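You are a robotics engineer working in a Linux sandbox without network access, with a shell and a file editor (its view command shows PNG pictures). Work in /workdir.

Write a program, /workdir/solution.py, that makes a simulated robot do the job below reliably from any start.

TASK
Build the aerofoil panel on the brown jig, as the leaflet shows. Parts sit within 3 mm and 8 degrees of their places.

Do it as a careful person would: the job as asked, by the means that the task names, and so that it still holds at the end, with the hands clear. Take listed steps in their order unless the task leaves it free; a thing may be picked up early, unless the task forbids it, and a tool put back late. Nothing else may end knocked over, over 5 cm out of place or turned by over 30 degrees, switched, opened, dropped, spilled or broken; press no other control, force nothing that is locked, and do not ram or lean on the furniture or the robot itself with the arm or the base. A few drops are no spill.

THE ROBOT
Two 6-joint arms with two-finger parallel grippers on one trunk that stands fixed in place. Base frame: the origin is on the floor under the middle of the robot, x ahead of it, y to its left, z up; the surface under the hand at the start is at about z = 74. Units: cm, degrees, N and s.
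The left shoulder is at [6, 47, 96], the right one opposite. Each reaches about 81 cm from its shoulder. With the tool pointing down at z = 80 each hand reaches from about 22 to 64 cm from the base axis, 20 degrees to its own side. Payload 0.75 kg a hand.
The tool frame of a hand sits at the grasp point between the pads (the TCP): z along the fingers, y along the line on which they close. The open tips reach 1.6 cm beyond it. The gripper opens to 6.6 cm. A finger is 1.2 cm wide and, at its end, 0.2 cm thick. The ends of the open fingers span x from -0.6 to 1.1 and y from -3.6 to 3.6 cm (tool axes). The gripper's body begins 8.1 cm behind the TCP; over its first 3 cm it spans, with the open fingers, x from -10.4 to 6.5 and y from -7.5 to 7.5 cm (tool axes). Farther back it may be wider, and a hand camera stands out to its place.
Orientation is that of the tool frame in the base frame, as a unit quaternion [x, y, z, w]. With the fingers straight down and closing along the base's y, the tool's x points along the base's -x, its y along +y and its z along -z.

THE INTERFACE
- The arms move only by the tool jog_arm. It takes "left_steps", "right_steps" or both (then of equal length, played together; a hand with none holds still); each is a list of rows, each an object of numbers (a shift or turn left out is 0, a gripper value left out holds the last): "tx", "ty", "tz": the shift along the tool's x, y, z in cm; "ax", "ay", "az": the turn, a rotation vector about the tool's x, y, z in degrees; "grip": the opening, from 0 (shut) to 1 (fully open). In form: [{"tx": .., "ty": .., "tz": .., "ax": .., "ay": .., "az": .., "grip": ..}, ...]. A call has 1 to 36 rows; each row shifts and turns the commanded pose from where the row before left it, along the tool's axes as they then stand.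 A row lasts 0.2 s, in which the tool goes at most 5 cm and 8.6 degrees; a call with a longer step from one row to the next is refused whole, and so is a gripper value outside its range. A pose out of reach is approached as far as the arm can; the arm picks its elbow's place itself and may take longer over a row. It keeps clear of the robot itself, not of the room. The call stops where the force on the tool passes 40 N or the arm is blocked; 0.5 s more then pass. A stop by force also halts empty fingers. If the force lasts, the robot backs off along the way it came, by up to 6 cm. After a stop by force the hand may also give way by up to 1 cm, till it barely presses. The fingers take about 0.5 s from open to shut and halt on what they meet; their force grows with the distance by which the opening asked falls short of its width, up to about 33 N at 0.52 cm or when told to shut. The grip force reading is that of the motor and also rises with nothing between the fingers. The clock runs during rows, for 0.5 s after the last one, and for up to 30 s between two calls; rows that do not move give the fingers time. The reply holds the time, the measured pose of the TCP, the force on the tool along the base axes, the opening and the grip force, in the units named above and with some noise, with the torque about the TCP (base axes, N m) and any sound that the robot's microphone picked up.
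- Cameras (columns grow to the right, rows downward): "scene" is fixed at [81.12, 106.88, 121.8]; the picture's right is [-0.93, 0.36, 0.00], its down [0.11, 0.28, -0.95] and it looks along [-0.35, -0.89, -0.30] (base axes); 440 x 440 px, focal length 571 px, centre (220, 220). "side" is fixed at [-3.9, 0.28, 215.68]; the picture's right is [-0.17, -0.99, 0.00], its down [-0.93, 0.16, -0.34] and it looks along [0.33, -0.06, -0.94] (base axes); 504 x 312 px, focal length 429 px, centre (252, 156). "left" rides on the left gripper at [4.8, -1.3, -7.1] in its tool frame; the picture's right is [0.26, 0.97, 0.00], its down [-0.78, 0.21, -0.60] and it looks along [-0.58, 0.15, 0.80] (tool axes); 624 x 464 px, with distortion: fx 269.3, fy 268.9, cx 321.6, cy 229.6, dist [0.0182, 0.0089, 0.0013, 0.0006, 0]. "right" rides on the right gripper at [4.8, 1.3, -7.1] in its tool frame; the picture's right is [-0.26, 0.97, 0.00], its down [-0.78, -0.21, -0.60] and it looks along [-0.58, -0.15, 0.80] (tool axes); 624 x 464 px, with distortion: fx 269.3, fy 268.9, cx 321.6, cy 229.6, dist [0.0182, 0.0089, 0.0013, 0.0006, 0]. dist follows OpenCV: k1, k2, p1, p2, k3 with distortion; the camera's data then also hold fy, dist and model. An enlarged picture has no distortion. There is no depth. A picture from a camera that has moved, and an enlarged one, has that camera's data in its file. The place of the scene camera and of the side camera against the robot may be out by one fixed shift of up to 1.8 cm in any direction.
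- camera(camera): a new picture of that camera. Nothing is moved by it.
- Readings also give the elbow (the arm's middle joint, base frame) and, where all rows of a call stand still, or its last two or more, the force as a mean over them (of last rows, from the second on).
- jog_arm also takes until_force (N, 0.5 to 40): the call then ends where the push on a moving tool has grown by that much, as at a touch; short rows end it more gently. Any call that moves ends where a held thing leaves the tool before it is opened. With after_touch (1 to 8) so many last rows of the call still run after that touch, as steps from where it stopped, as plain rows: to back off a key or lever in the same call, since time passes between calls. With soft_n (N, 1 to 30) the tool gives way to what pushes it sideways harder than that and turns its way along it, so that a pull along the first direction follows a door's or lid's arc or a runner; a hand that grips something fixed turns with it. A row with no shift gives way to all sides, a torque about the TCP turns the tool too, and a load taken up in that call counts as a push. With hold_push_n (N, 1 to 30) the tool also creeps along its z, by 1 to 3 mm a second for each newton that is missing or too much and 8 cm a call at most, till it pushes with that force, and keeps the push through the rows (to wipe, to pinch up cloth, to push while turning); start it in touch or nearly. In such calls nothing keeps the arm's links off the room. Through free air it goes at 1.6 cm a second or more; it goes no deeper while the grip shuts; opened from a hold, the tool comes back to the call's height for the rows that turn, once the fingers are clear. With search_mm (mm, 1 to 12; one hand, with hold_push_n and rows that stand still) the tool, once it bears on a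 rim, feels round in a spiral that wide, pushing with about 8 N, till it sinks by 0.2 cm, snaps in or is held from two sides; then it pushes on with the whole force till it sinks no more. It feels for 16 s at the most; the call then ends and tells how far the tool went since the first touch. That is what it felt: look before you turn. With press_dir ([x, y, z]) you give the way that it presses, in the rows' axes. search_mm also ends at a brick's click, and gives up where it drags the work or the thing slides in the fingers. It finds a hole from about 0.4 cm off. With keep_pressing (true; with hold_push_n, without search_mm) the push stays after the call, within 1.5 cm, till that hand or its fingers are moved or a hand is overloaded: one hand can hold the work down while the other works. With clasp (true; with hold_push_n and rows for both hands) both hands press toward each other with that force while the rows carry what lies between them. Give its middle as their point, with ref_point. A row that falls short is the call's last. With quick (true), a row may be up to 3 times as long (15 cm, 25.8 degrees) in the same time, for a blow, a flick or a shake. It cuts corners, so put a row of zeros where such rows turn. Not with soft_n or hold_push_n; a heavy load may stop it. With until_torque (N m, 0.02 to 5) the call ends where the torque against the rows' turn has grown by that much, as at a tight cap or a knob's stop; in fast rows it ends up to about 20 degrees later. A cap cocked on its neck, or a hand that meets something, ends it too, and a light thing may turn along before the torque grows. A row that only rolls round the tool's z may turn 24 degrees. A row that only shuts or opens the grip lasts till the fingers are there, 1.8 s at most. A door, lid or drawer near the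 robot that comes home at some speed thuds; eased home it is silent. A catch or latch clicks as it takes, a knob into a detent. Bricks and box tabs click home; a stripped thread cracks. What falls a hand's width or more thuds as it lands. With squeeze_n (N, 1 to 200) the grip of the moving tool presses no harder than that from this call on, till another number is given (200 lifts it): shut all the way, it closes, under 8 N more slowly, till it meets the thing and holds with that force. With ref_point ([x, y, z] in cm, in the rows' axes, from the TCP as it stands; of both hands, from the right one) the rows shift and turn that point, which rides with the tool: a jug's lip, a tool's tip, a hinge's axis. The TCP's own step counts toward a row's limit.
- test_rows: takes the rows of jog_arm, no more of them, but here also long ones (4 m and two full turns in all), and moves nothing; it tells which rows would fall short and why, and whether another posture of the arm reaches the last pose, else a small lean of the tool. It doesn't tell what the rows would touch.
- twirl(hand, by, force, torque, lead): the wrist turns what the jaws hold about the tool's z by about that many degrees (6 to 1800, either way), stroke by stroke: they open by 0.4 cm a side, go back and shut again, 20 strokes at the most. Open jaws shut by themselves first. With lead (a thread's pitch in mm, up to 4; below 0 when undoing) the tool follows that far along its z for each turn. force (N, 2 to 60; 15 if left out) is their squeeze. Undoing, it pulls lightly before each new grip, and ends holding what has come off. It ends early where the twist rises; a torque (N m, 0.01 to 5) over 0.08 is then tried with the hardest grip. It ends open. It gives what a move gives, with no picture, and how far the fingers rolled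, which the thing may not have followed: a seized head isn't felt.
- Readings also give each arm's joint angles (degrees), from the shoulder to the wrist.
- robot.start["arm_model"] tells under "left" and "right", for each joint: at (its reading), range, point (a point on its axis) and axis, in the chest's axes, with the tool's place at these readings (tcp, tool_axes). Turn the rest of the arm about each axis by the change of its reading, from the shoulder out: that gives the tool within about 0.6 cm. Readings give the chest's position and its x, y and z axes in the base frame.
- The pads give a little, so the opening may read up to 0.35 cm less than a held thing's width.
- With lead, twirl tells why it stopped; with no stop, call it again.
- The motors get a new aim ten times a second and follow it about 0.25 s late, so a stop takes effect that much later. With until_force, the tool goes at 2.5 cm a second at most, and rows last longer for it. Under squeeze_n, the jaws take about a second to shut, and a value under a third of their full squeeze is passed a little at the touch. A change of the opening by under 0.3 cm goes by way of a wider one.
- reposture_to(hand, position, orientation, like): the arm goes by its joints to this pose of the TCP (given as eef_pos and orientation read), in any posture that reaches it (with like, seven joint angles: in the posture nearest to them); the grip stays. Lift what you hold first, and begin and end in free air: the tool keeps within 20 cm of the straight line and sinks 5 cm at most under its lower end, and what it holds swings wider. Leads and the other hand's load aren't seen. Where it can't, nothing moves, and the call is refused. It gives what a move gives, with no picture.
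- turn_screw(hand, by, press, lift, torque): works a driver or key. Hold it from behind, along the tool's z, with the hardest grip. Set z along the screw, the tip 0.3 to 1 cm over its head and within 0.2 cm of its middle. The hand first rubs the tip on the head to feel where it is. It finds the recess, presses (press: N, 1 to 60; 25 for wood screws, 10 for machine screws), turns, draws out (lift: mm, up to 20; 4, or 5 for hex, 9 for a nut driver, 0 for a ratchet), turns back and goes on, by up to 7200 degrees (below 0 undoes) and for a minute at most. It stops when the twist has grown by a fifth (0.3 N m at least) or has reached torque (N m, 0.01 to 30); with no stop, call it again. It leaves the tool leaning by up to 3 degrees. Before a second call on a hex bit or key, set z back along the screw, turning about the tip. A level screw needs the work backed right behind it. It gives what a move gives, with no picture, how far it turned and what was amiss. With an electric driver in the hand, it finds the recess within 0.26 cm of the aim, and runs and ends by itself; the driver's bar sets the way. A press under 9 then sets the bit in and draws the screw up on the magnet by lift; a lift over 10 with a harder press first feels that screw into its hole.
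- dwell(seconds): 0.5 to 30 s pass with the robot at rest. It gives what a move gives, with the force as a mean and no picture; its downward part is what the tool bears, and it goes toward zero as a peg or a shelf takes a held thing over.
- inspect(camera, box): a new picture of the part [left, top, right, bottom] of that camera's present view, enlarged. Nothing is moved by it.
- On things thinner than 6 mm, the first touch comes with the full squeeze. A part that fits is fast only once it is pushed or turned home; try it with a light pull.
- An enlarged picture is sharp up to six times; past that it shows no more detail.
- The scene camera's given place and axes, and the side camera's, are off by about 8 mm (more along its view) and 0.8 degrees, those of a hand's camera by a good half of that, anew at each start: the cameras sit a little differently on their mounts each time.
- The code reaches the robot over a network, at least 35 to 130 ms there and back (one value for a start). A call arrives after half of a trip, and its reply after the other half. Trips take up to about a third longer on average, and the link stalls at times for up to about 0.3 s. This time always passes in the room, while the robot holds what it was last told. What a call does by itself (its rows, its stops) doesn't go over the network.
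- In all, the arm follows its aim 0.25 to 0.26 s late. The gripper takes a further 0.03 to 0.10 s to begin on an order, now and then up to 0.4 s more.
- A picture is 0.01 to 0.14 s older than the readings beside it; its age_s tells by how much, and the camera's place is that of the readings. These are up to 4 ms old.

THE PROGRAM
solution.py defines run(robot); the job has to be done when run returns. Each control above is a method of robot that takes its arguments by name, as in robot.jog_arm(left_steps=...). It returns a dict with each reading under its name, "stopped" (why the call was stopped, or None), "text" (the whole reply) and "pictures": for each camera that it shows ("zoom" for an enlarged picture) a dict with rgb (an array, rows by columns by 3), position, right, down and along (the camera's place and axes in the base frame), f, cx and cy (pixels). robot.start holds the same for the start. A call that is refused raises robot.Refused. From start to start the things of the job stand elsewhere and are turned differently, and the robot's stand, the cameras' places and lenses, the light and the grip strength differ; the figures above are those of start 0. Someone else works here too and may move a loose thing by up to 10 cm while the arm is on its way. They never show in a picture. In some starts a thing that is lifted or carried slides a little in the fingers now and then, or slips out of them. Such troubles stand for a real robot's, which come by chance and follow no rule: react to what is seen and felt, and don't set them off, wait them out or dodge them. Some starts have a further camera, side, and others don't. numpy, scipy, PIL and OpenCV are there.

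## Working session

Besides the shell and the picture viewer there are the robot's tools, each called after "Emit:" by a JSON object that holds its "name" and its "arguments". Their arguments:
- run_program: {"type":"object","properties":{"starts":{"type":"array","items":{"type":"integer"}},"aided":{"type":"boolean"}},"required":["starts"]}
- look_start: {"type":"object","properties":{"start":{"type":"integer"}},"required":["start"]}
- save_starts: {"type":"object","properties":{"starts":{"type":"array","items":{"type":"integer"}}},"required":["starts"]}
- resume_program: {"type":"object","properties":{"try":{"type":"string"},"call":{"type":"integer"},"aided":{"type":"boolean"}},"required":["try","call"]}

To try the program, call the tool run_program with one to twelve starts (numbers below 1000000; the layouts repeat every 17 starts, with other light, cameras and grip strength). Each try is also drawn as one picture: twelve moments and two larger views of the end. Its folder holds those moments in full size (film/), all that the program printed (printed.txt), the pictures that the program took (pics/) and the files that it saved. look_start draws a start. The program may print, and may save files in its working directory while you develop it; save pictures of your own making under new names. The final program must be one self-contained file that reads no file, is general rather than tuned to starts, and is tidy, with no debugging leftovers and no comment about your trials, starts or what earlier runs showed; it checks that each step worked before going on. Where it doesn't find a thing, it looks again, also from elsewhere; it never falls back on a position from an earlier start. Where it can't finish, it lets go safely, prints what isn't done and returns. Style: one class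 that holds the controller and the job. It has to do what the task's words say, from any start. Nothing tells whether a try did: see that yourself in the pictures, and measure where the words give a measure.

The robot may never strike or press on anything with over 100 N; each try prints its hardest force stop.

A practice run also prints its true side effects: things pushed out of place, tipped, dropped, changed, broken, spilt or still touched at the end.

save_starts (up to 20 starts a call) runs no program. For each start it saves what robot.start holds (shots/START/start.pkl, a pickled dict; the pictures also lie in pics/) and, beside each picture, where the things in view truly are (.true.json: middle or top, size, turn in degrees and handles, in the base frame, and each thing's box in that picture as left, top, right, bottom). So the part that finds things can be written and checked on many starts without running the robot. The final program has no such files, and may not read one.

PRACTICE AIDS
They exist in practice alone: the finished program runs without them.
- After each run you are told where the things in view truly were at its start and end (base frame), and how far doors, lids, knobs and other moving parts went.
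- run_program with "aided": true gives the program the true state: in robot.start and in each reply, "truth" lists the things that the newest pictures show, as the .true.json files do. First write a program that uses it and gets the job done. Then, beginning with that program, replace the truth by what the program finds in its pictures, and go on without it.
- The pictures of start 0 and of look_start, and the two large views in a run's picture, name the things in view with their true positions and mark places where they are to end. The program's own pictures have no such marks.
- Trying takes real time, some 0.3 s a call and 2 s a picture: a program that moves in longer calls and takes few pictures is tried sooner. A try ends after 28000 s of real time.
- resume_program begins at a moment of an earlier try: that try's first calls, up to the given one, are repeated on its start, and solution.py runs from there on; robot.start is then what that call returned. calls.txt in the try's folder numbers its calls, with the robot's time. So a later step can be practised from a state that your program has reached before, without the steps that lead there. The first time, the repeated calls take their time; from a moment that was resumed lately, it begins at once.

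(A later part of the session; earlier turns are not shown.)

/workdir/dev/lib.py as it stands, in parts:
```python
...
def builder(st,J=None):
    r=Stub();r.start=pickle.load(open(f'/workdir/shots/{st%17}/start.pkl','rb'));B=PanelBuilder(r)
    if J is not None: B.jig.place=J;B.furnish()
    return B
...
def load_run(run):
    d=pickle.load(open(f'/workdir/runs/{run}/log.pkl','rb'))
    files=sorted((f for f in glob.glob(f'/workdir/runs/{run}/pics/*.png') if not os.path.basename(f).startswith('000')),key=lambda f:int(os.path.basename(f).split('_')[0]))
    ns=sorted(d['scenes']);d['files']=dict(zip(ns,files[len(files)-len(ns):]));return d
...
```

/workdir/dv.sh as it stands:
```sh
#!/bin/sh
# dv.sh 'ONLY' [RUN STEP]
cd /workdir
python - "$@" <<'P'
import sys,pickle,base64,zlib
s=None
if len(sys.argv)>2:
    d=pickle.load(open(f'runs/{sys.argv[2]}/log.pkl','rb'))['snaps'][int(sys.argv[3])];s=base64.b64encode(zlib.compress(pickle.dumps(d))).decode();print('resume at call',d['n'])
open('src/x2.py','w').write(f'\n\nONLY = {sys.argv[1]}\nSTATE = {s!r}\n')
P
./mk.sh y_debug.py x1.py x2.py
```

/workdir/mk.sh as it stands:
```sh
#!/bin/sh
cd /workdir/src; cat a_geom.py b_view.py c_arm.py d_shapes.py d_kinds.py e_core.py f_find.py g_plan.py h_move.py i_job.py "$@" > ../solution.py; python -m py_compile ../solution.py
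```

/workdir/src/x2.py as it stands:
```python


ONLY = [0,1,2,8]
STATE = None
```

```bash
cd /workdir; cat src/i_job.py src/x1.py src/y_debug.py; cat dev/lib.py dev/v.py
```

```text
    # ------------------------------------------------------------ the job

    def view_of(self, arm, x, y, distance, *attitude):
        """A picture of a spot of the table, given from the jig."""
        self.park(self.other(arm))
        self.travel(arm, self.viewpoint(arm, carry(self.jig.place, (x, y, -BOARD)), distance, *attitude), width=6.6)
        view = self.look(arm)
        self.read_colours(view)
        return view

    def survey(self):
        """Finds the leaflet, the rack with the ribs, and the loose parts."""
        left, right = self.left, self.right
        leaflet_views, bar_views = [self.view_of(left, 13, 12, 32)], [self.view_of(left, -21, 8, 32)]
        for distance in (0, 4, -4, 8):
            if self.find_rack([self.view_of(left, -2, 33, 32 + distance), self.view_of(left, -2, 33, 26 + distance, -90, 25, -90)]):
                break
        else:
            raise Failed("the rack was not found")
        leaflet_views.append(self.view_of(right, 13, -12, 32))
        self.find_leaflet(leaflet_views)
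        for view in leaflet_views:
            self.read_colours(view)
            self.scan(view)
        for x in (19, 7, -6, -19):
            self.scan(self.view_of(right, x, -40, 32))
        bar_views.append(self.view_of(right, -21, -8, 32))
        self.scan(bar_views[-1])
        for kind in self.kinds.values():
            if kind.long:
                for thing in self.find_bars(bar_views, kind):
                    self.note(thing)

    def loose(self, name):
        return [thing for thing in self.things if thing.kind is self.kinds[name] and thing.seat is None]

    def search(self, name):
        """Looks all over the table for a part that is missing, first where one was last seen."""
        kind = self.kinds[name]
        spots = np.array([(x, y) for x in (-20, -7, 6, 19) for y in (-44, -28, -10, 10, 28) if x < 15 or abs(y) > 20], float)
        spots += self.random.normal(size=spots.shape) * 2
        start = carry(inv(self.jig.place), self.last_seen)[:2]
        views = []
        for x, y in [start] + sorted(spots, key=lambda spot: np.linalg.norm(spot - start)):
            try:
                views.append(self.view_of(self.left if y > 8 else self.right, x, y, 33 if kind.long else 25))
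            except Failed:
                continue
            if kind.long:
                for thing in self.find_bars(views[-3:], kind):
                    self.note(thing)
            else:
                self.scan(views[-1], [kind])
            if self.loose(name):
                return
        raise Failed(f"no {name} was found")

    def recover(self):
        """Takes the hands up from whatever they are at, and sees what they still hold."""
        for arm in self.arms:
            try:
                if self.free_room(arm, arm.tool()[None])[0] < 1.4:
                    self.glide(arm, shift(z=5) @ arm.tool())
                if arm.held:
                    self.measure_hold(arm)
            except Failed as failure:
                print(failure)

    def fill(self, seat):
        """Brings a part to a seat, move by move, with a new plan after each. Tells whether it sits there."""
        failures = 0
        for _ in range(30):
            try:
                if not self.loose(seat.name):
                    self.search(seat.name)
                parts = [arm.held for arm in self.arms if arm.held] or self.loose(seat.name)
                _, move, arguments = min((self.plan(part, seat) for part in parts), key=lambda plan: plan[0])
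                if move is None:
                    raise Failed(f"there is no way to bring a {seat.name} to its place")
                move(*arguments)
            except Failed as failure:
                print(failure)
                self.recover()
                failures += 1
            if any(thing.seat is seat for thing in self.things):
                return True
            if failures > 7:
                break
        return False


import base64, zlib


def f2(v, n=2):
    return '[' + ' '.join(f'{x:.{n}f}'.replace('0.', '.', 1) if abs(x) < 1 else f'{x:.{n}f}' for x in np.ravel(v)) + ']'


class Exp(PanelBuilder):
    """Logs everything into trace.txt, and scenes into log.pkl."""
    def __init__(self, robot):
        if STATE:
            fake = dict(f=1, cx=1, cy=1, right=[1, 0, 0], down=[0, 1, 0], along=[0, 0, 1], position=[0, 0, 0], rgb=np.zeros((9, 9, 3)))
            robot.start = dict(robot.start, pictures=dict(left=fake, right=fake))
        super().__init__(robot)
        self.scenes, self.trace, self.depth, self.log = {}, open('trace.txt', 'w'), 0, []
        self.steps = leaflet_steps()
    def say(self, *a):
        print(f'{self.robot.n:4d}', ' ' * self.depth, *a, file=self.trace, flush=True)
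    def rel(self, T):
        v = log6(inv(self.jig.place) @ T); return f2(v[:3]) + f2(v[3:], 1)
    def drive(self, arm, aims, rest=0, width=None, **o):
        q0, a0 = arm.q.copy(), arm.aim.copy()
        try:
            super().drive(arm, aims, rest, width, **o)
        except Failed:
            self.say('STOP', self.robot.last['text'][:300].replace('\n', ' | ')); raise
        finally:
            self.log.append(dict(n=self.robot.n, arm=arm.name, q0=q0, a0=a0, q=arm.q.copy(), aim=arm.aim.copy(), force=arm.force, width=arm.width, tool=arm.tool(), strain=arm.strain(), text=self.robot.last['text']))
        if width is not None and not len(aims): self.say('grip', arm.name[0], width, '->', arm.width, self.robot.last[arm.name + '_gripper_force'])
    def look(self, arm, box=None):
        view = super().look(arm, box); view.n = self.robot.n; self.keep(view); return view
    def keep(self, view):
        self.scenes[view.n] = dict(camera=view.camera, arm=view.arm.name, mount=view.arm.mount, width=view.arm.width, jig=self.jig.place, ref=len(self.reference.edges),
                                   hold=view.arm.hold if view.arm.held else None, bodies=[(a.width, a.body.place) for a in self.arms],
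                                   things=[(t.kind.name, t.place, t.seat is not None, self.holder(t) is not None) for t in self.things if t.kind],
                                   fixtures={k: getattr(self, k).place for k in ('leaflet', 'rack', 'stand')})
    def calibrate(self, view, start=None):
        ok = super().calibrate(view, start); self.keep(view)
        if not ok or (self.rack.place is not None and (view.share[0] < .6 or abs(view.share[2][:3]).max() > .12)): self.say('cal', view.arm.name[0], ok, f'{view.share[0]:.2f}', view.share[1], f2(view.share[2]))
        return ok
    def track(self, views, thing, frame, sigmas):
        view = views[0]; view.share = 0, 0, np.zeros(6)
        ok = super().track(views, thing, frame, sigmas)
        for v in views: self.keep(v)
        self.say('track', view.arm.name[0], 'ok' if ok else 'FAILED', f'{view.share[0]:.2f}', view.share[1], f2(view.share[2][:3]) + f2(view.share[2][3:], 1), '@', self.rel(thing.place)); return ok
    def rub(self, arm, size):
        T = arm.tool(); super().rub(arm, size); self.say('rub', size, f2(arm.tool()[:3, 3] - T[:3, 3]))
    def note(self, thing):
        super().note(thing)
        if thing in self.things: self.say('note', thing.kind.name, f'{thing.merit:.2f}', self.rel(thing.place), thing in self.things)
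    def find_again(self, view, thing):
        b = thing.place
        try: super().find_again(view, thing)
        finally: self.keep(view); self.say('again', f'{thing.merit:.2f}', f2(log6(inv(b) @ thing.place)))
    def steady(self, arm, goal, *a, **k):
        n = self.robot.n; super().steady(arm, goal, *a, **k); T = arm.tool()
        self.say('steady', self.robot.n - n, f2(T[:3, 3] - goal[:3, 3]), f2(log6(T @ inv(goal))[3:], 1))
    def lower(self, arm, goal, *a, **k):
        n = len(self.log); super().lower(arm, goal, *a, **k)
        self.say('lower', ' '.join(f2(l['tool'][:3, 3] - goal[:3, 3])[:-1] + f" s{l['strain']:.1f}]" for l in self.log[n:]))
    def misfit(self, thing, place):
        m = super().misfit(thing, place); self.say('misfit', f2(m)); return m
    def recover(self):
        self.say('RECOVER', repr(sys.exc_info()[1])); super().recover()
    def snapshot(self):
        arms = [{k: getattr(a, k) for k in 'errors trim slack sag parked aim mount q width'.split()} for a in self.arms]
        return dict(arms=arms, cov=self.covariance, fix={k: getattr(self, k).place for k in ('jig', 'room', 'leaflet', 'rack', 'stand')}, last=self.last_seen, f=[a.lens.f for a in self.arms],
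                    things=[(t.kind.name, t.place, t.merit, None if t.seat is None else self.steps.index(t.seat)) for t in self.things if t.kind], n=self.robot.n)
    def restore(self, s):
        for a, d, f in zip(self.arms, s['arms'], s['f']):
            a.__dict__.update(d); a.lens = Thing(None); a.lens.f = f
        self.covariance, self.last_seen, self.robot.n = s['cov'], s['last'], s['n']
        for k, T in s['fix'].items(): getattr(self, k).place = T
        for name, T, merit, k in s['things']:
            t = Thing(self.kinds[name].shape, T, self.kinds[name]); t.merit, t.seat = merit, None if k is None else self.steps[k]; self.things.append(t)
            if t.seat and 'rib' in name: self.reference = Shape().add(self.reference, np.eye(4)).add(t.shape, t.seat.place)
        self.move_hands()


def traced(name):
    def f(self, *a):
        arm = a[0]; g = a[-1]
        extra = f"tip{f2(carry(g[0], (.24, 0, 1.62)), 1)} z{f2(g[0][:3, 2], 1)} cam{f2(g[0][:3, 0], 1)}" if isinstance(g, tuple) else ''
        self.say(name.upper(), arm.name, extra); self.depth += 1
        try: return getattr(PanelBuilder, name)(self, *a)
        finally: self.depth -= 1
    f.__name__ = name
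    setattr(Exp, name, f)


for _n in ('pick', 'hand_over', 'put_down', 'insert'): traced(_n)


def run(robot):
    B = Exp(Recorder(robot)); snaps = {}; t0 = time.process_time()
    try:
        if STATE: B.restore(pickle.loads(zlib.decompress(base64.b64decode(STATE))))
        else: B.get_bearings(); B.survey()
        out = ''
        for k, seat in enumerate(B.steps):
            if any(t.seat is seat for t in B.things) or (ONLY and k not in ONLY): continue
            snaps[k] = B.snapshot(); n = B.robot.n
            B.say(f'=== {k} {seat.name} {seat.place[1, 3]:.1f}')
            ok = B.fill(seat); out += f' {k}:{B.robot.n - n}' + ('' if ok else '!')
            if not ok: break
        for arm in B.arms: B.park(arm)
    except Exception:
        traceback.print_exc(file=sys.stdout)
    print('jig', f2(B.jig.place[:2, 3], 1), locals().get('out'), f'cpu {time.process_time() - t0:.0f}')
    pickle.dump(dict(log=B.log, scenes=B.scenes, snaps=snaps), open('log.pkl', 'wb'))


import pickle, time, os, sys, traceback
from PIL import Image
np.set_printoptions(precision=2, suppress=True, linewidth=200)


def overlay(view, items, screens=None, scale=1):
    im = cv2.resize(np.clip(view.rgb, 0, 255).astype(np.uint8), None, fx=scale, fy=scale, interpolation=cv2.INTER_CUBIC)
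    for k, (shape, place) in enumerate(items):
        scr = np.concatenate([view.fingers] + [carry(T, s.triangles) for s, T in items if T is not place]) if screens is None else screens
        P, _ = view.edges(shape, place, scr, 2.5 / scale)
        for u in (view.pixel(carry(place, P)) + .5) * scale - .5:
            im[int(round(u[1])), int(round(u[0]))] = [(0, 255, 0), (255, 0, 255), (0, 255, 255), (255, 255, 0)][k % 4]
    return im


class Recorder:
    def __init__(self, robot):
        self.robot, self.start, self.n, self.pictures = robot, robot.start, 0, []
    def __getattr__(self, name):
        if name.startswith('__') or name == 'robot':
        f = getattr(self.robot, name)
        if not callable(f) or isinstance(f, type):
            return f
        def g(**k):
            self.n += 1
            self.last = f(**k)
            return self.last
        return g
import pickle,time,sys
exec(''.join(open(f'/workdir/src/{n}.py').read() for n in('a_geom','b_view','c_arm','d_shapes','d_kinds','e_core','f_find','g_plan','h_move','i_job','y_debug')))
def load_shots(run):
    out={}
    for k,s in pickle.load(open(f'/workdir/runs/{run}/log.pkl','rb'))[1].items():
        v=View(s['pic']);v.camera,v.fingers,v.zoom,v.info=s['camera'],s['fingers'],s['zoom'],s;out[k]=v;v.free=v.valid.copy()
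        for t in v.pixel(v.fingers): cv2.fillConvexPoly(v.free,np.clip(t,-3000,3000).astype(np.int32),0)
    return out
def ortho(v,T,u,w,ppc=90,name=None,items=()):
    "plane x-z of the frame T (in room)"
    U,W=np.meshgrid(np.arange(*u,1/ppc),np.arange(w[1],w[0],-1/ppc))
    P=carry(T,np.stack([U,0*U,W],-1))
    im=np.clip(v.sample(v.rgb,v.project(P)),0,255)
    im=(255*(im/255)**.7).astype(np.uint8).copy()
    for a in range(int(np.ceil(u[0])),int(u[1])+1):
        x=int(round((a-u[0])*ppc));im[::4,min(x,im.shape[1]-1)]=(255,0,0);cv2.putText(im,str(a),(x+2,12),0,.45,(255,0,0))
    for a in range(int(np.ceil(w[0])),int(w[1])+1):
        y=int(round((w[1]-a)*ppc));im[min(y,im.shape[0]-1),::4]=(255,0,0);cv2.putText(im,str(a),(2,y-2),0,.45,(255,0,0))
    for poly in items:
        for a,b in zip(poly,np.roll(poly,-1,0)):
            for t in np.linspace(0,1,int(np.linalg.norm(np.subtract(a,b))*ppc/4)+2):
                p=np.array(a)*(1-t)+np.array(b)*t
                x,y=int(round((p[0]-u[0])*ppc)),int(round((w[1]-p[1])*ppc))
                if 0<=x<im.shape[1] and 0<=y<im.shape[0]: im[y,x]=(0,255,0)
    if name: Image.fromarray(im).save(name)
    return im
def tile(ims,cols,name,scale=1):
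    h=max(i.shape[0] for i in ims);w=max(i.shape[1] for i in ims)
    M=np.zeros((h*((len(ims)+cols-1)//cols),w*cols,3),np.uint8)
    for k,i in enumerate(ims): M[k//cols*h:k//cols*h+i.shape[0],k%cols*w:k%cols*w+i.shape[1]]=i
    Image.fromarray(cv2.resize(M,None,fx=scale,fy=scale,interpolation=cv2.INTER_AREA)).save(name)
def bundle(make,par,free,views,places,reaches=(6,4,3,2,2),sig=(.15,.25),extra=None,part=(1,1,.01,.01,.01,5),world=None):
    """places: of the shape in each camera (start); world: the shape's place in the room (common prior)"""
    par=dict(par);places=list(places);nv=len(views)
    for reach in reaches:
        S=make(par);others=[make({**par,f:par[f]+1e-4}) for f in free];obs=[]
        for v,T in zip(views,places):
            scr=v.fingers if extra is None else np.concatenate([v.fingers,carry(inv(v.camera),extra)])
            P,N=v.edges(S,T,scr,2)
            a,b=S.edges[:,0],S.edges[:,1];d=b-a
            t=np.clip(((P[:,None]-a)*d).sum(2)/np.maximum((d*d).sum(1),1e-9),0,1);i=np.linalg.norm(a+t[...,None]*d-P[:,None],axis=2).argmin(1);t=t[np.arange(len(P)),i][:,None]
            D=np.array([(o.edges[i,0]*(1-t)+o.edges[i,1]*t-P)/1e-4 for o in others]).reshape(len(free),len(P),3)
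            C=carry(T,P);z=v.zoom**.7;o,s=v.steps_across(v.pixel(C),N,reach*z)
            g=np.c_[N,-(N*C[:,:2]).sum(1)/C[:,2]]*(v.f/C[:,2:])@T[:3,:3]
            obs.append((o/z,np.clip((s-.03)/.08,0,1),np.c_[g,np.radians(np.cross(P,g)),np.einsum('knd,nd->nk',D,g)]/z))
        x=np.zeros(6*nv+6+len(free))
        for it in range(12):
            w0=max(.5,reach*1.0*.75**it);H=np.eye(len(x))*1.;b=np.zeros(len(x));st=[]
            ii=np.arange(6*nv,6*nv+6);H[ii,ii]+=1/np.array(part)**2
            for k,(o,s,A) in enumerate(obs):
                ii=np.r_[6*k:6*k+6,6*nv+6:len(x)]
                r=o-(A@x[ii])[:,None];w=s*np.exp(-(r/w0)**2);j=w.argmax(1);a=np.arange(len(j));r=r[a,j];w=w[a,j]
                H[np.ix_(ii,ii)]+=A.T@(A*w[:,None])*2;b[ii]+=A.T@(w*r)*2;st.append((len(r),(w>.2).mean(),np.sqrt((w*r*r).sum()/max(w.sum(),1e-9))))
                e=log6(inv(places[k])@inv(views[k].camera)@world);W=np.linalg.inv(doubt(*sig));ii=np.r_[6*k:6*k+6,6*nv:6*nv+6];A=np.c_[np.eye(6),-np.eye(6)]
                H[np.ix_(ii,ii)]+=A.T@W@A;b[ii]+=A.T@W@(e-A@x[ii])
            x+=np.linalg.solve(H,b)
        places=[T@exp6(x[6*k:6*k+6]) for k,T in enumerate(places)];world=world@exp6(x[6*nv:6*nv+6])
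        for i,f in enumerate(free): par[f]+=x[6*nv+6+i]
    sd=np.sqrt(np.diag(np.linalg.inv(H)))[6*nv+6:]
    print(' '.join(f'{k}={par[k]:.3f}'+(f'({s:.2f})' if s>.012 else '') for k,s in zip(free,sd)))
    print(' '.join(f'[{n} {a:.2f} {r:.2f}]' for n,a,r in st), log6(world))
    print(np.array([log6(inv(world)@v.camera@T) for v,T in zip(views,places)]))
    return par,places,world
def search(v,S,world,r=.8,dyaw=20):
    best=None
    for yaw in np.arange(-dyaw,dyaw+1,5):
        T=inv(v.camera)@world@spin('z',yaw);a=np.arange(-r,r+.01,.08);Ts=T@shift(*grid(a,a))
        s=v.scores(*v.edges(S,T,v.fingers,6),Ts,2*v.zoom**.7)
        if best is None or s.max()>best[0]: best=s.max(),Ts[s.argmax()]
    return best[1]

import json,glob
class Stub: pass
def builder(st,J=None):
    r=Stub();r.start=pickle.load(open(f'/workdir/shots/{st%17}/start.pkl','rb'));B=PanelBuilder(r)
    if J is not None: B.jig.place=J;B.furnish()
    return B
def truth(st):
    T={}
    for f in glob.glob(f'/workdir/shots/{st%17}/pics/*.true.json'):
        for t in json.load(open(f))['things']: T[tuple(t['centre'])]=t
    return list(T.values())
def load_run(run):
    d=pickle.load(open(f'/workdir/runs/{run}/log.pkl','rb'))
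    files=sorted((f for f in glob.glob(f'/workdir/runs/{run}/pics/*.png') if not os.path.basename(f).startswith('000')),key=lambda f:int(os.path.basename(f).split('_')[0]))
    ns=sorted(d['scenes']);d['files']=dict(zip(ns,files[len(files)-len(ns):]));return d
_B={}
def scene(run,n,d=None):
    "builder with the world as at picture n, and the view"
    d=d or load_run(run);s=d['scenes'][n];f=d['files'][n]
    pic=json.load(open(f[:-3]+'json'));pic['rgb']=np.array(Image.open(f).convert('RGB'))
    st=int(run.split('start')[1].split('_')[0]);B=_B.get(st) or builder(st);_B[st]=B
    B.things=B.things[:7];B.jig.place=s['jig'];B.reference=B.jig.shape
    if s['jig'] is not None: B.furnish()
    for k,T in s['fixtures'].items(): getattr(B,k).place=T
    for a,(w,T) in zip(B.arms,s['bodies']): a.body.shape,a.body.place,a.width,a.held=gripper(opened(w,0)),T,w,None
    arm=getattr(B,s['arm']);arm.mount=s['mount']
    for name,T,seated,held in s['things']:
        t=Thing(B.kinds[name].shape,T,B.kinds[name]);t.seat=True if seated else None;B.things.append(t)
        if seated and 'rib' in name: B.reference=Shape().add(B.reference,np.eye(4)).add(t.shape,inv(B.jig.place)@T)
        if held:
            a=arm if s['hold'] is not None else B.other(arm);a.held=t;a.hold=inv(a.body.place)@T
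    v=View(pic);v.camera,v.arm=s['camera'],arm;v.fingers=carry(inv(arm.mount),arm.body.shape.triangles);v.free=v.valid.copy()
    for t in v.pixel(v.fingers): cv2.fillConvexPoly(v.free,np.clip(t,-3000,3000).astype(np.int32),0)
    return B,v
def draw(B,v,scale=1,gamma=.75):
    im=(255*(np.clip(v.rgb,0,255)/255)**gamma).astype(np.uint8);im=cv2.resize(im,None,fx=scale,fy=scale,interpolation=cv2.INTER_CUBIC)
    for t in B.things:
        if t.place is None or not len(t.shape.edges): continue
        T=inv(v.camera)@t.place;P,_=v.edges(t.shape,T,B.screens(v,t),3.5/scale)
        c=(255,0,255) if B.holder(t) else (0,255,255) if t.kind and t.seat is None else (0,255,0)
        for u in (v.pixel(carry(T,P))+.5)*scale-.5: im[int(round(u[1])),int(round(u[0]))]=c
    return im
"v.py RUN n.. [s=scale] [c=l,t,r,b] [raw=1] [cols=3]"
from lib import *
run=sys.argv[1];o=dict(a.split('=') for a in sys.argv[2:] if '=' in a);d=load_run(run);sc=float(o.get('s',1));ims=[]
for n in [int(a) for a in sys.argv[2:] if '=' not in a]:
    n=min(d['scenes'],key=lambda k:abs(k-n-.1));B,v=scene(run,n,d)
    if 'raw' in o: B.things=[]
    im=draw(B,v,sc);l,t,r,b=(np.array(eval(o.get('c','0,0,624,400')))*sc).astype(int);im=im[t:b,l:r].copy();cv2.putText(im,str(n),(4,16),0,.6,(255,255,0),2);ims.append(im)
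tile(ims,min(len(ims),int(o.get('cols',3))),'/workdir/tmp/m.png')
```

```bash
cd /workdir; ./dv.sh None; ls runs
```

```text
002_start0
003_start0
004_start0
005_start0
006_start0
007_start0
008_start0
009_start0
010_start0
011_start0
012_start0
013_start0
014_start0
015_start1
015_start10
015_start12
015_start15
015_start2
015_start4
015_start5
015_start8
016_start0
017_start0
018_start0
019_start0
020_start0
```

Emit:
{"name": "run_program", "arguments": {"starts": [0]}}

```text
start 0: the program ran to its end; ended at 673 s after 428 calls; force stops 0; side effects: wg spar low on the floor; wg rib6 is still touched; picture: runs/021_start0/film.png
truly, at the start (base frame, cm): plywood rib middle [48.0, 34.1, 76.3], turned -90.0 degrees; plywood rib middle [48.0, 31.5, 76.3], turned -90.0 degrees; end rib middle [48.0, 28.9, 76.3], turned -90.0 degrees; plywood rib middle [48.0, 26.3, 76.3], turned -90.0 degrees; plywood rib middle [48.0, 23.7, 76.3], turned -90.0 degrees; plywood rib middle [48.0, 21.1, 76.3], turned -90.0 degrees; end rib middle [48.0, 18.5, 76.3], turned -90.0 degrees; plywood rib middle [48.0, 15.9, 76.3], turned -90.0 degrees; spruce spar middle [26.0, -8.5, 74.4], turned -88.0 degrees; spruce spar middle [35.1, -8.0, 75.6], turned -90.0 degrees; carbon tube middle [32.2, -8.0, 75.6], turned -90.0 degrees; foam nose block middle [58.3, -56.4, 75.3], turned -106.0 degrees; foam nose block middle [71.0, -41.4, 75.3], turned 154.0 degrees; foam nose block middle [33.4, -57.6, 75.3], turned 123.0 degrees; foam nose block middle [57.2, -36.3, 75.3], turned 99.0 degrees; foam nose block middle [42.7, -57.1, 75.3], turned 92.0 degrees
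truly, at the end (base frame, cm): plywood rib middle [49.5, -14.9, 76.5], turned -90.0 degrees; plywood rib middle [49.5, -10.3, 76.5], turned -90.0 degrees; end rib middle [48.0, 28.9, 76.3], turned -90.0 degrees; plywood rib middle [48.0, 26.3, 76.3], turned -90.0 degrees; plywood rib middle [25.7, 49.1, 98.6], turned 91.0 degrees; plywood rib middle [36.0, -7.9, 76.3], turned -180.0 degrees; end rib middle [49.5, -24.2, 76.5], turned -90.0 degrees; plywood rib middle [49.5, -19.5, 76.5], turned -90.0 degrees; spruce spar middle [16.2, -7.9, 0.4], turned -93.0 degrees; spruce spar middle [46.0, -7.9, 76.2], turned 90.0 degrees; carbon tube middle [32.2, -8.0, 75.6], turned -90.0 degrees; foam nose block middle [58.3, -56.4, 75.3], turned -106.0 degrees; foam nose block middle [71.0, -41.4, 75.3], turned 154.0 degrees; foam nose block middle [33.4, -57.6, 75.3], turned 123.0 degrees; foam nose block middle [57.2, -36.3, 75.3], turned 99.0 degrees; foam nose block middle [42.7, -57.1, 75.3], turned 92.0 degrees
the left arm has no free way
a pose is out of the right arm's reach
a pose is out of the left arm's reach
a pose is out of the left arm's reach
a pose is out of the left arm's reach
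the second hand does not see the part
the second hand does not see the part
a way is out of the right arm's reach
the left arm has no free way
a way is out of the right arm's reach
a part is no longer in the fingers
the right arm was stopped: stopped in row 11 (left hand): the held thing left the tool; the commanded pose is now the measured one
a pose is out of the left arm's reach
jig [49.8 -7.9]  0:34 1:50 2:47 3:48 4:97 5:95! cpu 33
```

```bash
cd /workdir; grep -n "===" runs/021_start0/trace.txt; awk '$1>=170' runs/021_start0/trace.txt | grep -v " note \|again" | cut -c1-200
```

```text
19:  56  === 0 spruce spar 0.0
39:  90  === 1 end rib -16.2
70: 140  === 2 plywood rib -11.5
98: 187  === 3 plywood rib -6.9
130: 235  === 4 plywood rib -2.3
202: 332  === 5 plywood rib 2.3
 172   track r ok 0.84 110 [.00 .00 -.02][-.0 -.4 .0] @ [-.04 -11.48 2.47][.2 -.2 .3]
 172   steady 0 [-.05 .01 .47] [.2 -.2 .3]
 173   track r ok 0.86 110 [-.00 -.00 .03][-.0 .1 .0] @ [-.05 -11.48 2.42][.3 -.1 .3]
 175   steady 2 [.01 .07 .01] [-.2 .0 -.0]
 182   lower [-.06 .10 1.47 s-0.1] [.05 -.01 1.33 s0.2] [.13 -.03 .87 s0.2] [.08 -.02 .44 s0.1] [.04 .01 .24 s0.3] [-.00 -.00 .12 s0.5] [-.01 -.00 .11 s0.7]
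 183   track r ok 0.89 103 [.02 -.01 .03][.0 -.7 .2] @ [-.02 -11.49 -.01][-.0 -.6 -.1]
 183   misfit [.04 .07]
 184   grip r 0.9 -> 0.97 0.4
 186   grip r 6.6 -> 6.6 0.0
 187   track r ok 0.89 207 [-.03 .00 -.10][1.2 -.2 -.3] @ [-.03 -11.50 -.10][1.2 -.2 -.3]
 187   misfit [.07 -.07]
 187  === 3 plywood rib -6.9
 187  PICK left tip[1.9 .0 .9] z[-.5 .0 -.9] cam[-.9 .0 .5]
 190   track l ok 0.91 68 [-.03 .02 -.09][1.0 .1 -.0] @ [-1.60 42.16 -.28][1.1 .2 -.1]
 194   steady 3 [-.14 .00 -.30] [-.0 .1 .3]
 197   steady 2 [-.13 .02 -.01] [-.2 .2 -.2]
 198   grip l 0 -> 0.29 33.4
 200   track l ok 0.87 138 [-.06 .01 .29][-.3 1.5 -.3] @ [-1.87 42.24 4.42][1.0 .6 -.7]
 200  HAND_OVER left tip[-2.1 .0 1.5] z[.7 .0 -.7] cam[.7 .0 .7]
 202   track l ok 0.87 121 [.02 -.00 -.03][-.1 -1.1 .1] @ [-7.24 3.43 26.14][-52.3 -38.4 .6]
 205   track r ok 0.86 164 [-.15 -.01 .46][.5 1.4 .7] @ [-6.77 3.14 26.20][-51.6 -39.9 1.4]
 206   steady 0 [-.13 -.08 .19] [-.3 .2 -.1]
 210   steady 3 [-.02 .01 .08] [.2 -.2 -.0]
 211   grip r 0 -> 0.31 32.8
 212   grip l 1.2 -> 1.19 0.1
 215   track r ok 0.88 153 [.08 -.03 -.27][-.9 -.9 -.3] @ [-7.30 3.24 26.37][-52.8 -38.0 -.6]
 215  INSERT right 
 218   track r ok 0.73 156 [-.02 .01 -.13][-.1 .4 -.0] @ [-.27 -6.88 2.33][-.3 -.2 .3]
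 219   steady 1 [-.04 .14 .09] [-.1 -.3 .2]
 220   track r ok 0.74 158 [.01 .00 -.02][.0 -.1 .0] @ [-.03 -6.79 2.10][-.1 -.1 .2]
 222   steady 2 [.04 .00 -.10] [.2 .1 .0]
 226   lower [.02 -.12 1.49 s0.1] [.10 -.03 1.13 s0.2] [.12 .01 .89 s0.3] [.14 .03 .85 s0.7]
 227   track r ok 0.74 159 [.00 .00 -.02][-.5 -.0 -.2] @ [.11 -6.83 .75][-.3 -.4 -.1]
 227   misfit [.14 .81]
 228   rub 0.3 [-.07 -.12 -.61]
 230   lower [.00 -.03 .07 s0.2] [.01 -.03 .02 s0.4]
 231   track r ok 0.77 153 [.02 .00 -.05][.2 -.2 .3] @ [.00 -6.90 -.06][.3 -.0 .2]
 231   misfit [.04 -.06]
 232   grip r 0.9 -> 0.81 0.0
 234   grip r 6.6 -> 6.6 0.1
 235   track r ok 0.75 209 [-.01 -.02 -.06][1.2 -.0 .1] @ [-.01 -6.92 -.06][1.2 -.0 .1]
 235   misfit [.06 -.06]
 235  === 4 plywood rib -2.3
 235  PICK left tip[4.6 .0 .4] z[-.3 .0 -1.0] cam[-1.0 .0 .3]
 238   track l ok 0.90 23 [-.01 -.05 -.09][1.2 .3 .4] @ [-1.57 39.49 -.28][1.4 .4 .3]
 241   steady 2 [.06 -.13 -.01] [-.2 .1 .1]
 245   steady 3 [.15 -.05 .01] [-.1 -.0 .2]
 246   grip l 0 -> 0.29 32.8
 248   track l ok 0.90 99 [.07 -.01 -.12][-.0 .7 -.1] @ [-1.75 39.37 4.95][1.1 .3 .4]
 248  HAND_OVER left tip[-.1 .0 1.5] z[.7 .0 -.7] cam[.7 .0 .7]
 250   track l ok 0.89 106 [-.03 .00 .04][-.0 -1.4 .1] @ [-16.35 11.82 19.72][-7.3 -42.6 -25.3]
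 250  RECOVER Failed("a pose is out of the right arm's reach")
 251  track l ok 0.90 108 [-.00 -.00 -.01][.1 -.3 .0] @ [-16.34 11.81 19.72][-7.4 -42.9 -25.3]
 251  HAND_OVER left tip[-.1 .0 1.5] z[.7 .0 -.7] cam[.7 .0 .7]
 253   track l ok 0.95 108 [-.01 .00 .06][.1 .6 -.0] @ [-12.45 15.21 31.46][-21.2 -22.9 30.7]
 256   track r ok 0.76 162 [.00 -.15 -.09][.1 -.4 -.5] @ [-12.50 15.28 31.48][-21.7 -22.5 31.0]
 257   steady 0 [.11 -.18 -.02] [.0 -.1 .0]
 259   steady 1 [-.05 .10 -.04] [-.2 .3 .1]
 260   grip r 0 -> 0.29 33.4
 261   grip l 1.2 -> 1.19 0.2
 264   track r ok 0.68 146 [-.06 -.03 .27][-.2 1.1 .0] @ [-12.07 15.21 31.42][-20.9 -24.1 31.1]
 264  INSERT right 
 267   track r ok 0.69 141 [-.06 -.02 .33][-.1 -.1 -.3] @ [.01 -2.27 2.19][-.0 .2 .4]
 267   steady 0 [.02 .03 .20] [-.0 .2 .4]
 268   track r ok 0.75 137 [-.07 -.03 .29][-.2 .2 -.1] @ [.17 -2.24 1.90][-.3 -.0 .3]
 271   steady 3 [.02 -.01 -.13] [-.1 -.2 .1]
 277   lower [.06 -.02 1.31 s-0.0] [-.03 -.09 .82 s-0.2] [.05 .14 .55 s-0.0] [.13 .03 .44 s0.2] [.12 .03 .40 s0.6] [.15 .08 .39 s1.0]
 278   track r ok 0.75 133 [-.11 -.03 .25][-.3 1.5 -.3] @ [.34 -2.19 .08][-.2 -2.1 .0]
 278   misfit [.31 .38]
 279   rub 0.3 [.20 -.12 -.75]
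 279   lower 
 280   track r ok 0.74 126 [-.11 -.03 .44][.3 1.8 .5] @ [.83 -2.21 -1.05][.7 -3.4 -.2]
 280   misfit [.77 -.56]
 281   rub 0.5 [-.16 -.04 .15]
 281   lower 
 282   track r ok 0.83 114 [-.17 -.02 -.03][-.5 3.5 -.1] @ [.70 -2.26 -.88][.2 -7.1 -.8]
 282   misfit [.61 .13]
 284   track r ok 0.71 114 [-.06 .02 -.16][.2 7.6 .0] @ [.80 -2.17 2.68][.6 -14.7 -1.0]
 284  INSERT right 
 287   track r ok 0.79 103 [.03 -.00 -.04][-.1 -1.7 -.5] @ [-.16 -2.30 2.38][-.4 1.9 .6]
 288   steady 1 [.21 -.05 .01] [.2 .2 .3]
 289   track r ok 0.77 103 [.11 .01 -.10][.1 -.8 -.0] @ [.18 -2.32 2.18][.3 1.0 .3]
 290   steady 1 [-.02 .01 .17] [-.3 .0 .1]
 299   lower [-.08 .02 1.56 s-0.1] [-.00 .12 1.13 s-0.1] [.04 -.03 .70 s-0.2] [-.03 -.18 .25 s-0.1] [.11 -.09 .06 s0.0] [.15 .07 .07 s0.1] [.10 .07 .05 s0.2] [.10 .07 .05 s0.4] [.11 .07 .03 s0.5]
 300   track r ok 0.72 106 [-.03 -.01 .06][-.0 .7 .2] @ [.15 -2.20 -.16][.3 -1.0 -.1]
 300   misfit [.17 -.01]
 301   grip r 0.9 -> 0.97 0.0
 303   grip r 6.6 -> 6.6 0.0
 304   track r ok 0.80 189 [-.14 .04 .60][.3 -1.4 -.1] @ [-.14 -2.26 .60][.3 -1.4 -.1]
 304   misfit [.17 .80]
 304  PICK right tip[-.1 .0 1.1] z[.0 .0 -1.0] cam[1.0 .0 .0]
 306   track r ok 0.78 179 [-.23 -.00 .40][.3 1.3 .1] @ [-.38 -2.26 .99][.6 -.1 .0]
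 307   steady 0 [-.17 .04 -.01] [-.5 .6 .3]
 309   steady 1 [-.01 -.02 .09] [.1 -.2 .1]
 310   grip r 0 -> 0.29 32.7
 312   track r ok 0.88 89 [-.01 -.01 -.11][-.1 -.5 .1] @ [-.30 -2.30 5.81][.6 .9 -.1]
 312  INSERT right 
 315   track r ok 0.87 87 [-.01 .00 -.01][-.0 -.7 -.1] @ [.01 -2.25 2.44][.0 .9 .1]
 315   steady 0 [.05 .05 .44] [.0 .9 .1]
 316   track r ok 0.85 87 [-.00 .00 -.03][-.0 -1.3 -.1] @ [-.03 -2.25 2.45][-.0 2.2 .2]
 318   steady 2 [-.02 .06 -.28] [-.1 .1 .0]
 322   lower [-.06 -.03 1.30 s-0.1] [-.06 .09 1.16 s0.2] [.02 .07 .99 s0.4] [.01 .03 .87 s0.6]
 323   track r ok 0.82 85 [.02 -.01 .06][.0 .9 .2] @ [.04 -2.25 .67][.2 -1.0 -.2]
 323   misfit [.07 .81]
 324   rub 0.3 [-.02 -.02 -.73]
 327   lower [.02 .04 .30 s0.0] [.04 .05 .13 s0.2] [.03 .03 .03 s0.3]
 328   track r ok 0.82 83 [-.02 .01 -.05][-.1 -1.2 .1] @ [-.05 -2.29 -.08][.0 1.2 -.1]
 328   misfit [.03 .09]
 329   grip r 0.9 -> 0.97 0.0
 331   grip r 6.6 -> 6.6 0.1
 332   track r ok 0.78 174 [.00 -.01 -.09][.7 -.1 -.3] @ [.00 -2.31 -.09][.7 -.1 -.3]
 332   misfit [.07 -.07]
 332  === 5 plywood rib 2.3
 332  PICK left tip[-4.5 .0 1.5] z[.7 .0 -.7] cam[.7 .0 .7]
 336   track l ok 0.86 175 [.07 -.05 -.03][.8 .1 -.2] @ [-1.51 29.09 -.26][1.0 .2 -.2]
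 339   steady 2 [-.02 -.04 -.42] [.3 -.4 .4]
 342   steady 2 [-.04 .06 .06] [.0 -.3 -.2]
 343   grip l 0 -> 0.29 33.7
 345   track l ok 0.91 157 [-.04 .00 .08][1.1 -.1 .1] @ [-3.17 27.50 4.53][-1.0 2.5 -2.6]
 345  INSERT left 
 348   track l ok 0.88 159 [.03 -.00 .01][.6 .3 .1] @ [-.88 3.22 .90][1.5 1.9 -3.8]
 357   steady 9 [-3.04 3.97 -.55] [-1.2 3.3 -3.5]
 358   track l ok 0.83 157 [-.00 .00 -.01][-.7 .2 .1] @ [-3.20 5.81 1.16][-1.6 3.2 -4.1]
 358  RECOVER Failed("a pose is out of the left arm's reach")
 360  track l ok 0.86 158 [-.01 .00 .04][.1 .2 .1] @ [-5.56 4.71 6.08][-2.1 5.9 -9.3]
 360  INSERT left 
 363   track l ok 0.87 157 [.01 .00 .04][.7 .3 .0] @ [-1.01 3.11 .84][1.5 1.8 -3.5]
 372   steady 9 [-5.43 7.30 -2.08] [-.4 5.6 -6.0]
 373   track l ok 0.72 130 [.07 -.01 -.08][-1.2 3.2 1.5] @ [-5.58 8.89 -.23][-.4 2.5 -7.8]
 373  RECOVER Failed("a pose is out of the left arm's reach")
 375  track l ok 0.75 150 [.04 -.02 -.11][.2 -.5 -.1] @ [-8.03 6.90 5.42][-1.0 5.9 -15.8]
 375  INSERT left 
 378   track l ok 0.76 152 [.11 -.05 -.36][-.6 -1.5 -.2] @ [-1.15 3.37 1.34][.6 3.4 -4.6]
 383  RECOVER Failed("a pose is out of the left arm's reach")
 385  track l ok 0.61 162 [.01 -.03 .11][-4.7 -7.6 -2.1] @ [-4.94 5.00 3.94][-4.5 12.2 -9.1]
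 385  HAND_OVER left tip[6.6 .0 .4] z[.5 .0 -.9] cam[-.9 .0 -.5]
 387   track l ok 0.69 113 [-.29 -.07 .53][-1.5 -7.4 .8] @ [-15.20 7.43 22.18][-9.4 -10.0 -8.6]
 387  HAND_OVER left tip[4.6 .0 .5] z[.5 .0 -.9] cam[-.9 .0 -.5]
 389   track l ok 0.65 104 [-.02 .01 .21][.1 -1.3 .6] @ [-7.75 13.57 28.87][-6.8 -48.3 8.6]
 391   track r FAILED 0.17 154 [-.24 1.26 -.15][-1.8 -.7 -.3] @ [-6.82 14.81 28.82][-7.0 -48.4 10.9]
 391  RECOVER Failed('the second hand does not see the part')
 393  track l ok 0.62 102 [.38 -.00 .28][.7 -3.8 -.6] @ [-6.75 14.45 29.03][-8.3 -44.9 10.5]
 393  HAND_OVER left tip[1.9 .0 .8] z[.3 .0 -1.0] cam[-1.0 .0 -.3]
 395   track l ok 0.68 104 [-.11 .02 .06][-.4 -1.3 .1] @ [-12.79 15.58 19.30][-.6 -37.7 -6.4]
 397   track r FAILED 0.40 176 [.13 -.77 -.35][3.1 -.3 1.8] @ [-12.80 15.57 19.23][-.5 -37.7 -6.5]
 397  RECOVER Failed('the second hand does not see the part')
 399  track l ok 0.68 104 [-.04 .01 .05][-.1 -.9 -.1] @ [-14.18 15.73 24.82][-1.4 -36.5 -8.1]
 399  HAND_OVER left tip[1.9 .0 .8] z[.3 .0 -1.0] cam[-1.0 .0 -.3]
 399  RECOVER Failed('the left arm has no free way')
 401  track l FAILED 0.47 99 [.02 .14 -.61][-3.2 2.8 1.3] @ [-16.91 15.97 28.76][-.6 -34.8 -12.0]
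 401  track l FAILED 0.29 99 [-.21 -.01 .16][-.4 2.1 .2] @ [-16.91 15.97 28.76][-.6 -34.8 -12.0]
 401  PICK left tip[-6.8 .0 1.1] z[.5 .0 -.9] cam[.9 .0 .5]
 402   STOP time: 623.6 | left_eef_pos: [24.73, 8.56, 104.87] | left_orientation: [0.619, -0.059, 0.782, 0.032] | left_force: [0.2, -3.0, -0.3] | left_torque: [0.09, 0.09, 0.09] | left_grip_width: 0.0
 402  RECOVER Failed('the right arm was stopped: stopped in row 11 (left hand): the held thing left the tool; the commanded pose is now the measured one')
 402  PICK left tip[-6.8 .0 1.1] z[.5 .0 -.9] cam[.9 .0 .5]
 405   track l ok 0.84 159 [.08 -.01 -.02][1.2 .1 -.2] @ [-1.50 31.73 -.24][1.4 .1 -.2]
 408   steady 2 [.16 -.19 .12] [-.4 -.6 -.1]
 413   steady 4 [.05 .05 .06] [-.0 -.1 -.1]
 414   grip l 0 -> 0.29 33.0
 416   track l ok 0.94 111 [-.03 -.00 -.01][1.3 .3 -1.3] @ [-3.55 30.53 4.31][-1.3 3.7 -1.6]
 416  INSERT left 
 419   track l ok 0.94 113 [.01 .00 .02][.4 -.1 -.2] @ [-.28 3.79 1.13][1.4 .8 -2.7]
 425  RECOVER Failed("a pose is out of the left arm's reach")
 427  track l ok 0.73 111 [.08 .02 .01][-1.5 10.4 2.1] @ [-3.16 7.13 6.14][-.6 -9.0 -6.7]
```

View /workdir/runs/021_start0/film.png

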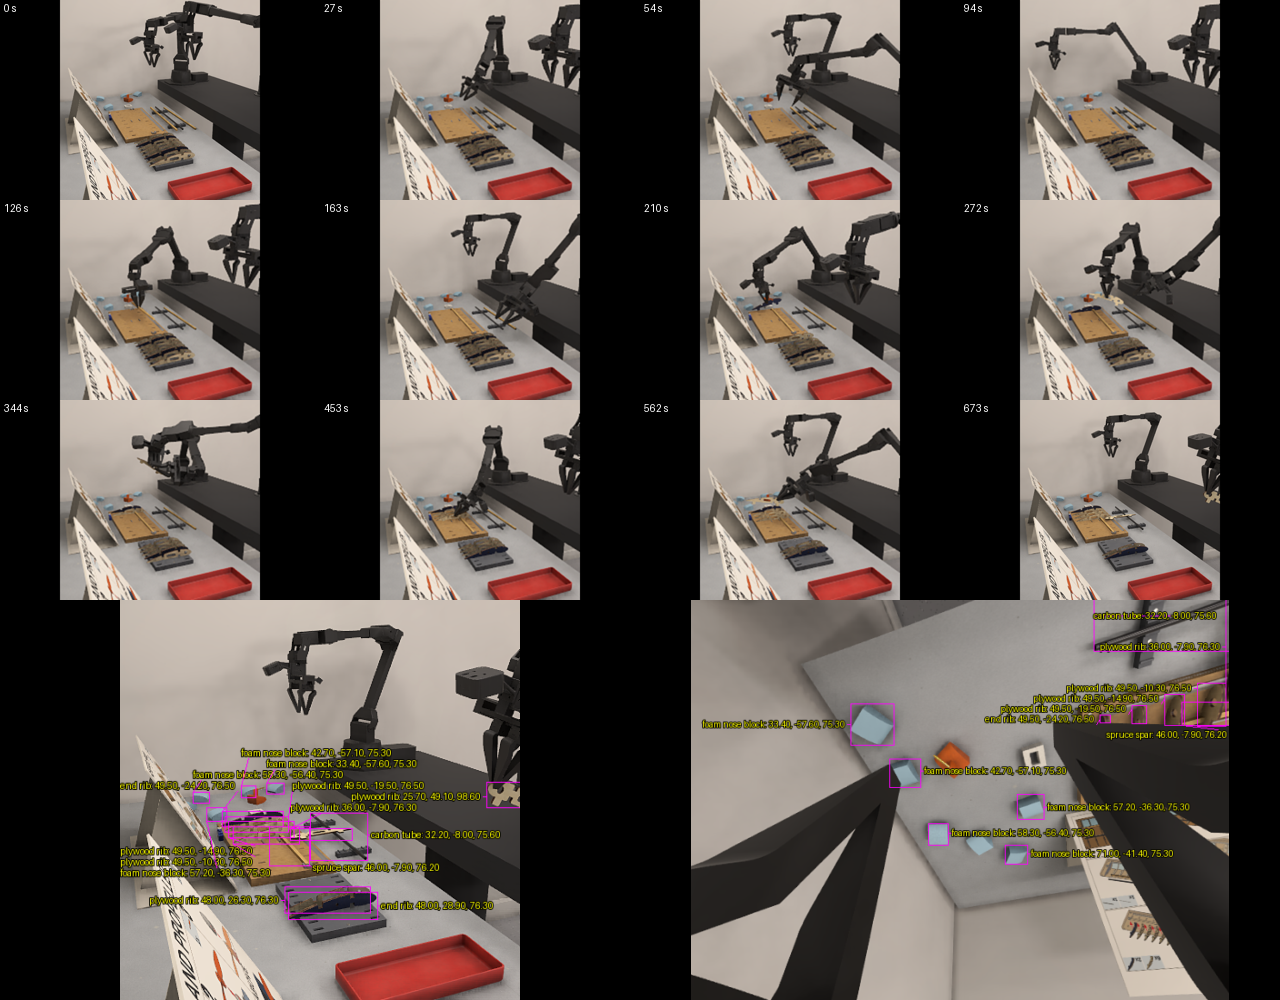

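```bash
cd /workdir/dev; python v.py 021_start0 264 267 268 278 280 300 s=1.3 c=130,0,530,330; python - <<'P'
from lib import *
d=load_run('021_start0')
for l in d['log']:
    if 344<=l['n']<=357: print(l['n'],l['arm'][0],'q',l['q'],'aim',l['aim'],l['force'], l['text'][-200:].split('\n')[-1][:150] if l['n'] in(346,347,350) else '')
B=builder(0);print(B.left.limits)
print([l for l in d['log'] if l['n']==346][0]['text'])
P
```

```text
344 l q [-51.22  20.07 124.38  86.34  29.69  57.34] aim [-62.23  24.28 116.59  56.7   34.76  78.07] [ 2.3 -1.9 -5.2] 
346 l q [-59.75  45.17  69.34  65.38  49.12  82.47] aim [-66.47  58.62  49.21  48.63  59.87  95.79] [-7.6 12.8  1.8] chest axes: [[1.0, 0.0, 0.0], [0.0, 1.0, 0.0], [0.0, 0.0, 1.0]]
347 l q [-65.52  57.34  58.68  50.14  52.09  93.76] aim [-72.91  74.74  28.92  33.24  69.11 106.6 ] [-4.7 13.7  5.3] chest axes: [[1.0, 0.0, 0.0], [0.0, 1.0, 0.0], [0.0, 0.0, 1.0]]
349 l q [-65.97  58.53  56.2   49.31  54.08  92.49] aim [-73.37  78.63  20.88  33.21  73.54 105.35] [-4.5 14.1  5. ] 
350 l q [-66.45  59.13  55.31  50.3   54.89  90.62] aim [-73.42  81.45  15.07  34.12  76.19 105.62] [-2.1  7.4  3.2] chest axes: [[1.0, 0.0, 0.0], [0.0, 1.0, 0.0], [0.0, 0.0, 1.0]]
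351 l q [-66.43  59.14  55.04  50.47  54.79  90.5 ] aim [-72.52  83.73  10.06  33.74  78.11 107.38] [-5.2  9.9  2.9] 
352 l q [-65.97  59.14  55.02  50.37  54.59  91.15] aim [-72.17  86.01   5.3   33.41  80.11 109.25] [-3.6  7.   1.8] 
353 l q [-65.98  59.13  55.41  50.32  54.67  91.1 ] aim [-72.75  88.28   0.56  33.16  82.3  110.53] [  4.9 -10.3  -2.6] 
354 l q [-65.99  57.98  57.79  50.99  53.67  90.04] aim [-72.86  90.56  -4.54  32.97  84.41 111.86] [  7.3 -15.6  -3. ] 
355 l q [-66.02  56.73  60.16  51.19  52.89  89.49] aim [-72.9   93.87 -11.78  32.17  87.42 114.14] [  7.2 -14.8  -4.2] 
356 l q [-66.01  54.05  65.09  52.08  50.29  87.79] aim [-72.91  98.31 -21.15  31.19  91.13 116.93] [  6.5 -14.6  -3.8] 
357 l q [-65.84  49.04  74.33  53.6   45.86  84.8 ] aim [-72.93 105.16 -34.96  29.4   97.19 121.23] [  6.2 -10.9   0.4] 
[[-175.  175.]
 [-104.   70.]
 [   2.  178.]
 [-175.  175.]
 [-105.  126.]
 [-175.  175.]]
time: 543.1
left_eef_pos: [49.14, 0.32, 89.38]
left_orientation: [0.883, -0.006, 0.469, 0.028]
left_force: [-7.6, 12.8, 1.8]
left_mean force: [-6.47, 11.59, 1.53]
left_torque: [-0.1, -0.06, -0.13]
left_grip_width: 0.29
left_gripper_force: 33.2
left_joint angles: [59.7, 45.1, 0.0, 69.4, -65.4, 49.1, -82.5]
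left_elbow: [18.81, 24.99, 112.9]
right_eef_pos: [28.95, -42.1, 104.11]
right_orientation: [-0.009, 1.0, 0.009, -0.01]
right_force: [3.1, 0.8, 0.5]
right_mean force: [2.75, 0.95, 0.51]
right_torque: [-0.02, -0.04, 0.06]
right_grip_width: 6.6
right_gripper_force: 0.0
right_joint angles: [11.0, -22.8, 0.0, 116.4, 1.3, 87.3, 9.9]
right_elbow: [0.0, -48.2, 126.01]
left joints allow a turn about the tool's z of: [90.0, -250.0]
chest position: [0.01, 0.01, 96.02]
chest axes: [[1.0, 0.0, 0.0], [0.0, 1.0, 0.0], [0.0, 0.0, 1.0]]
```

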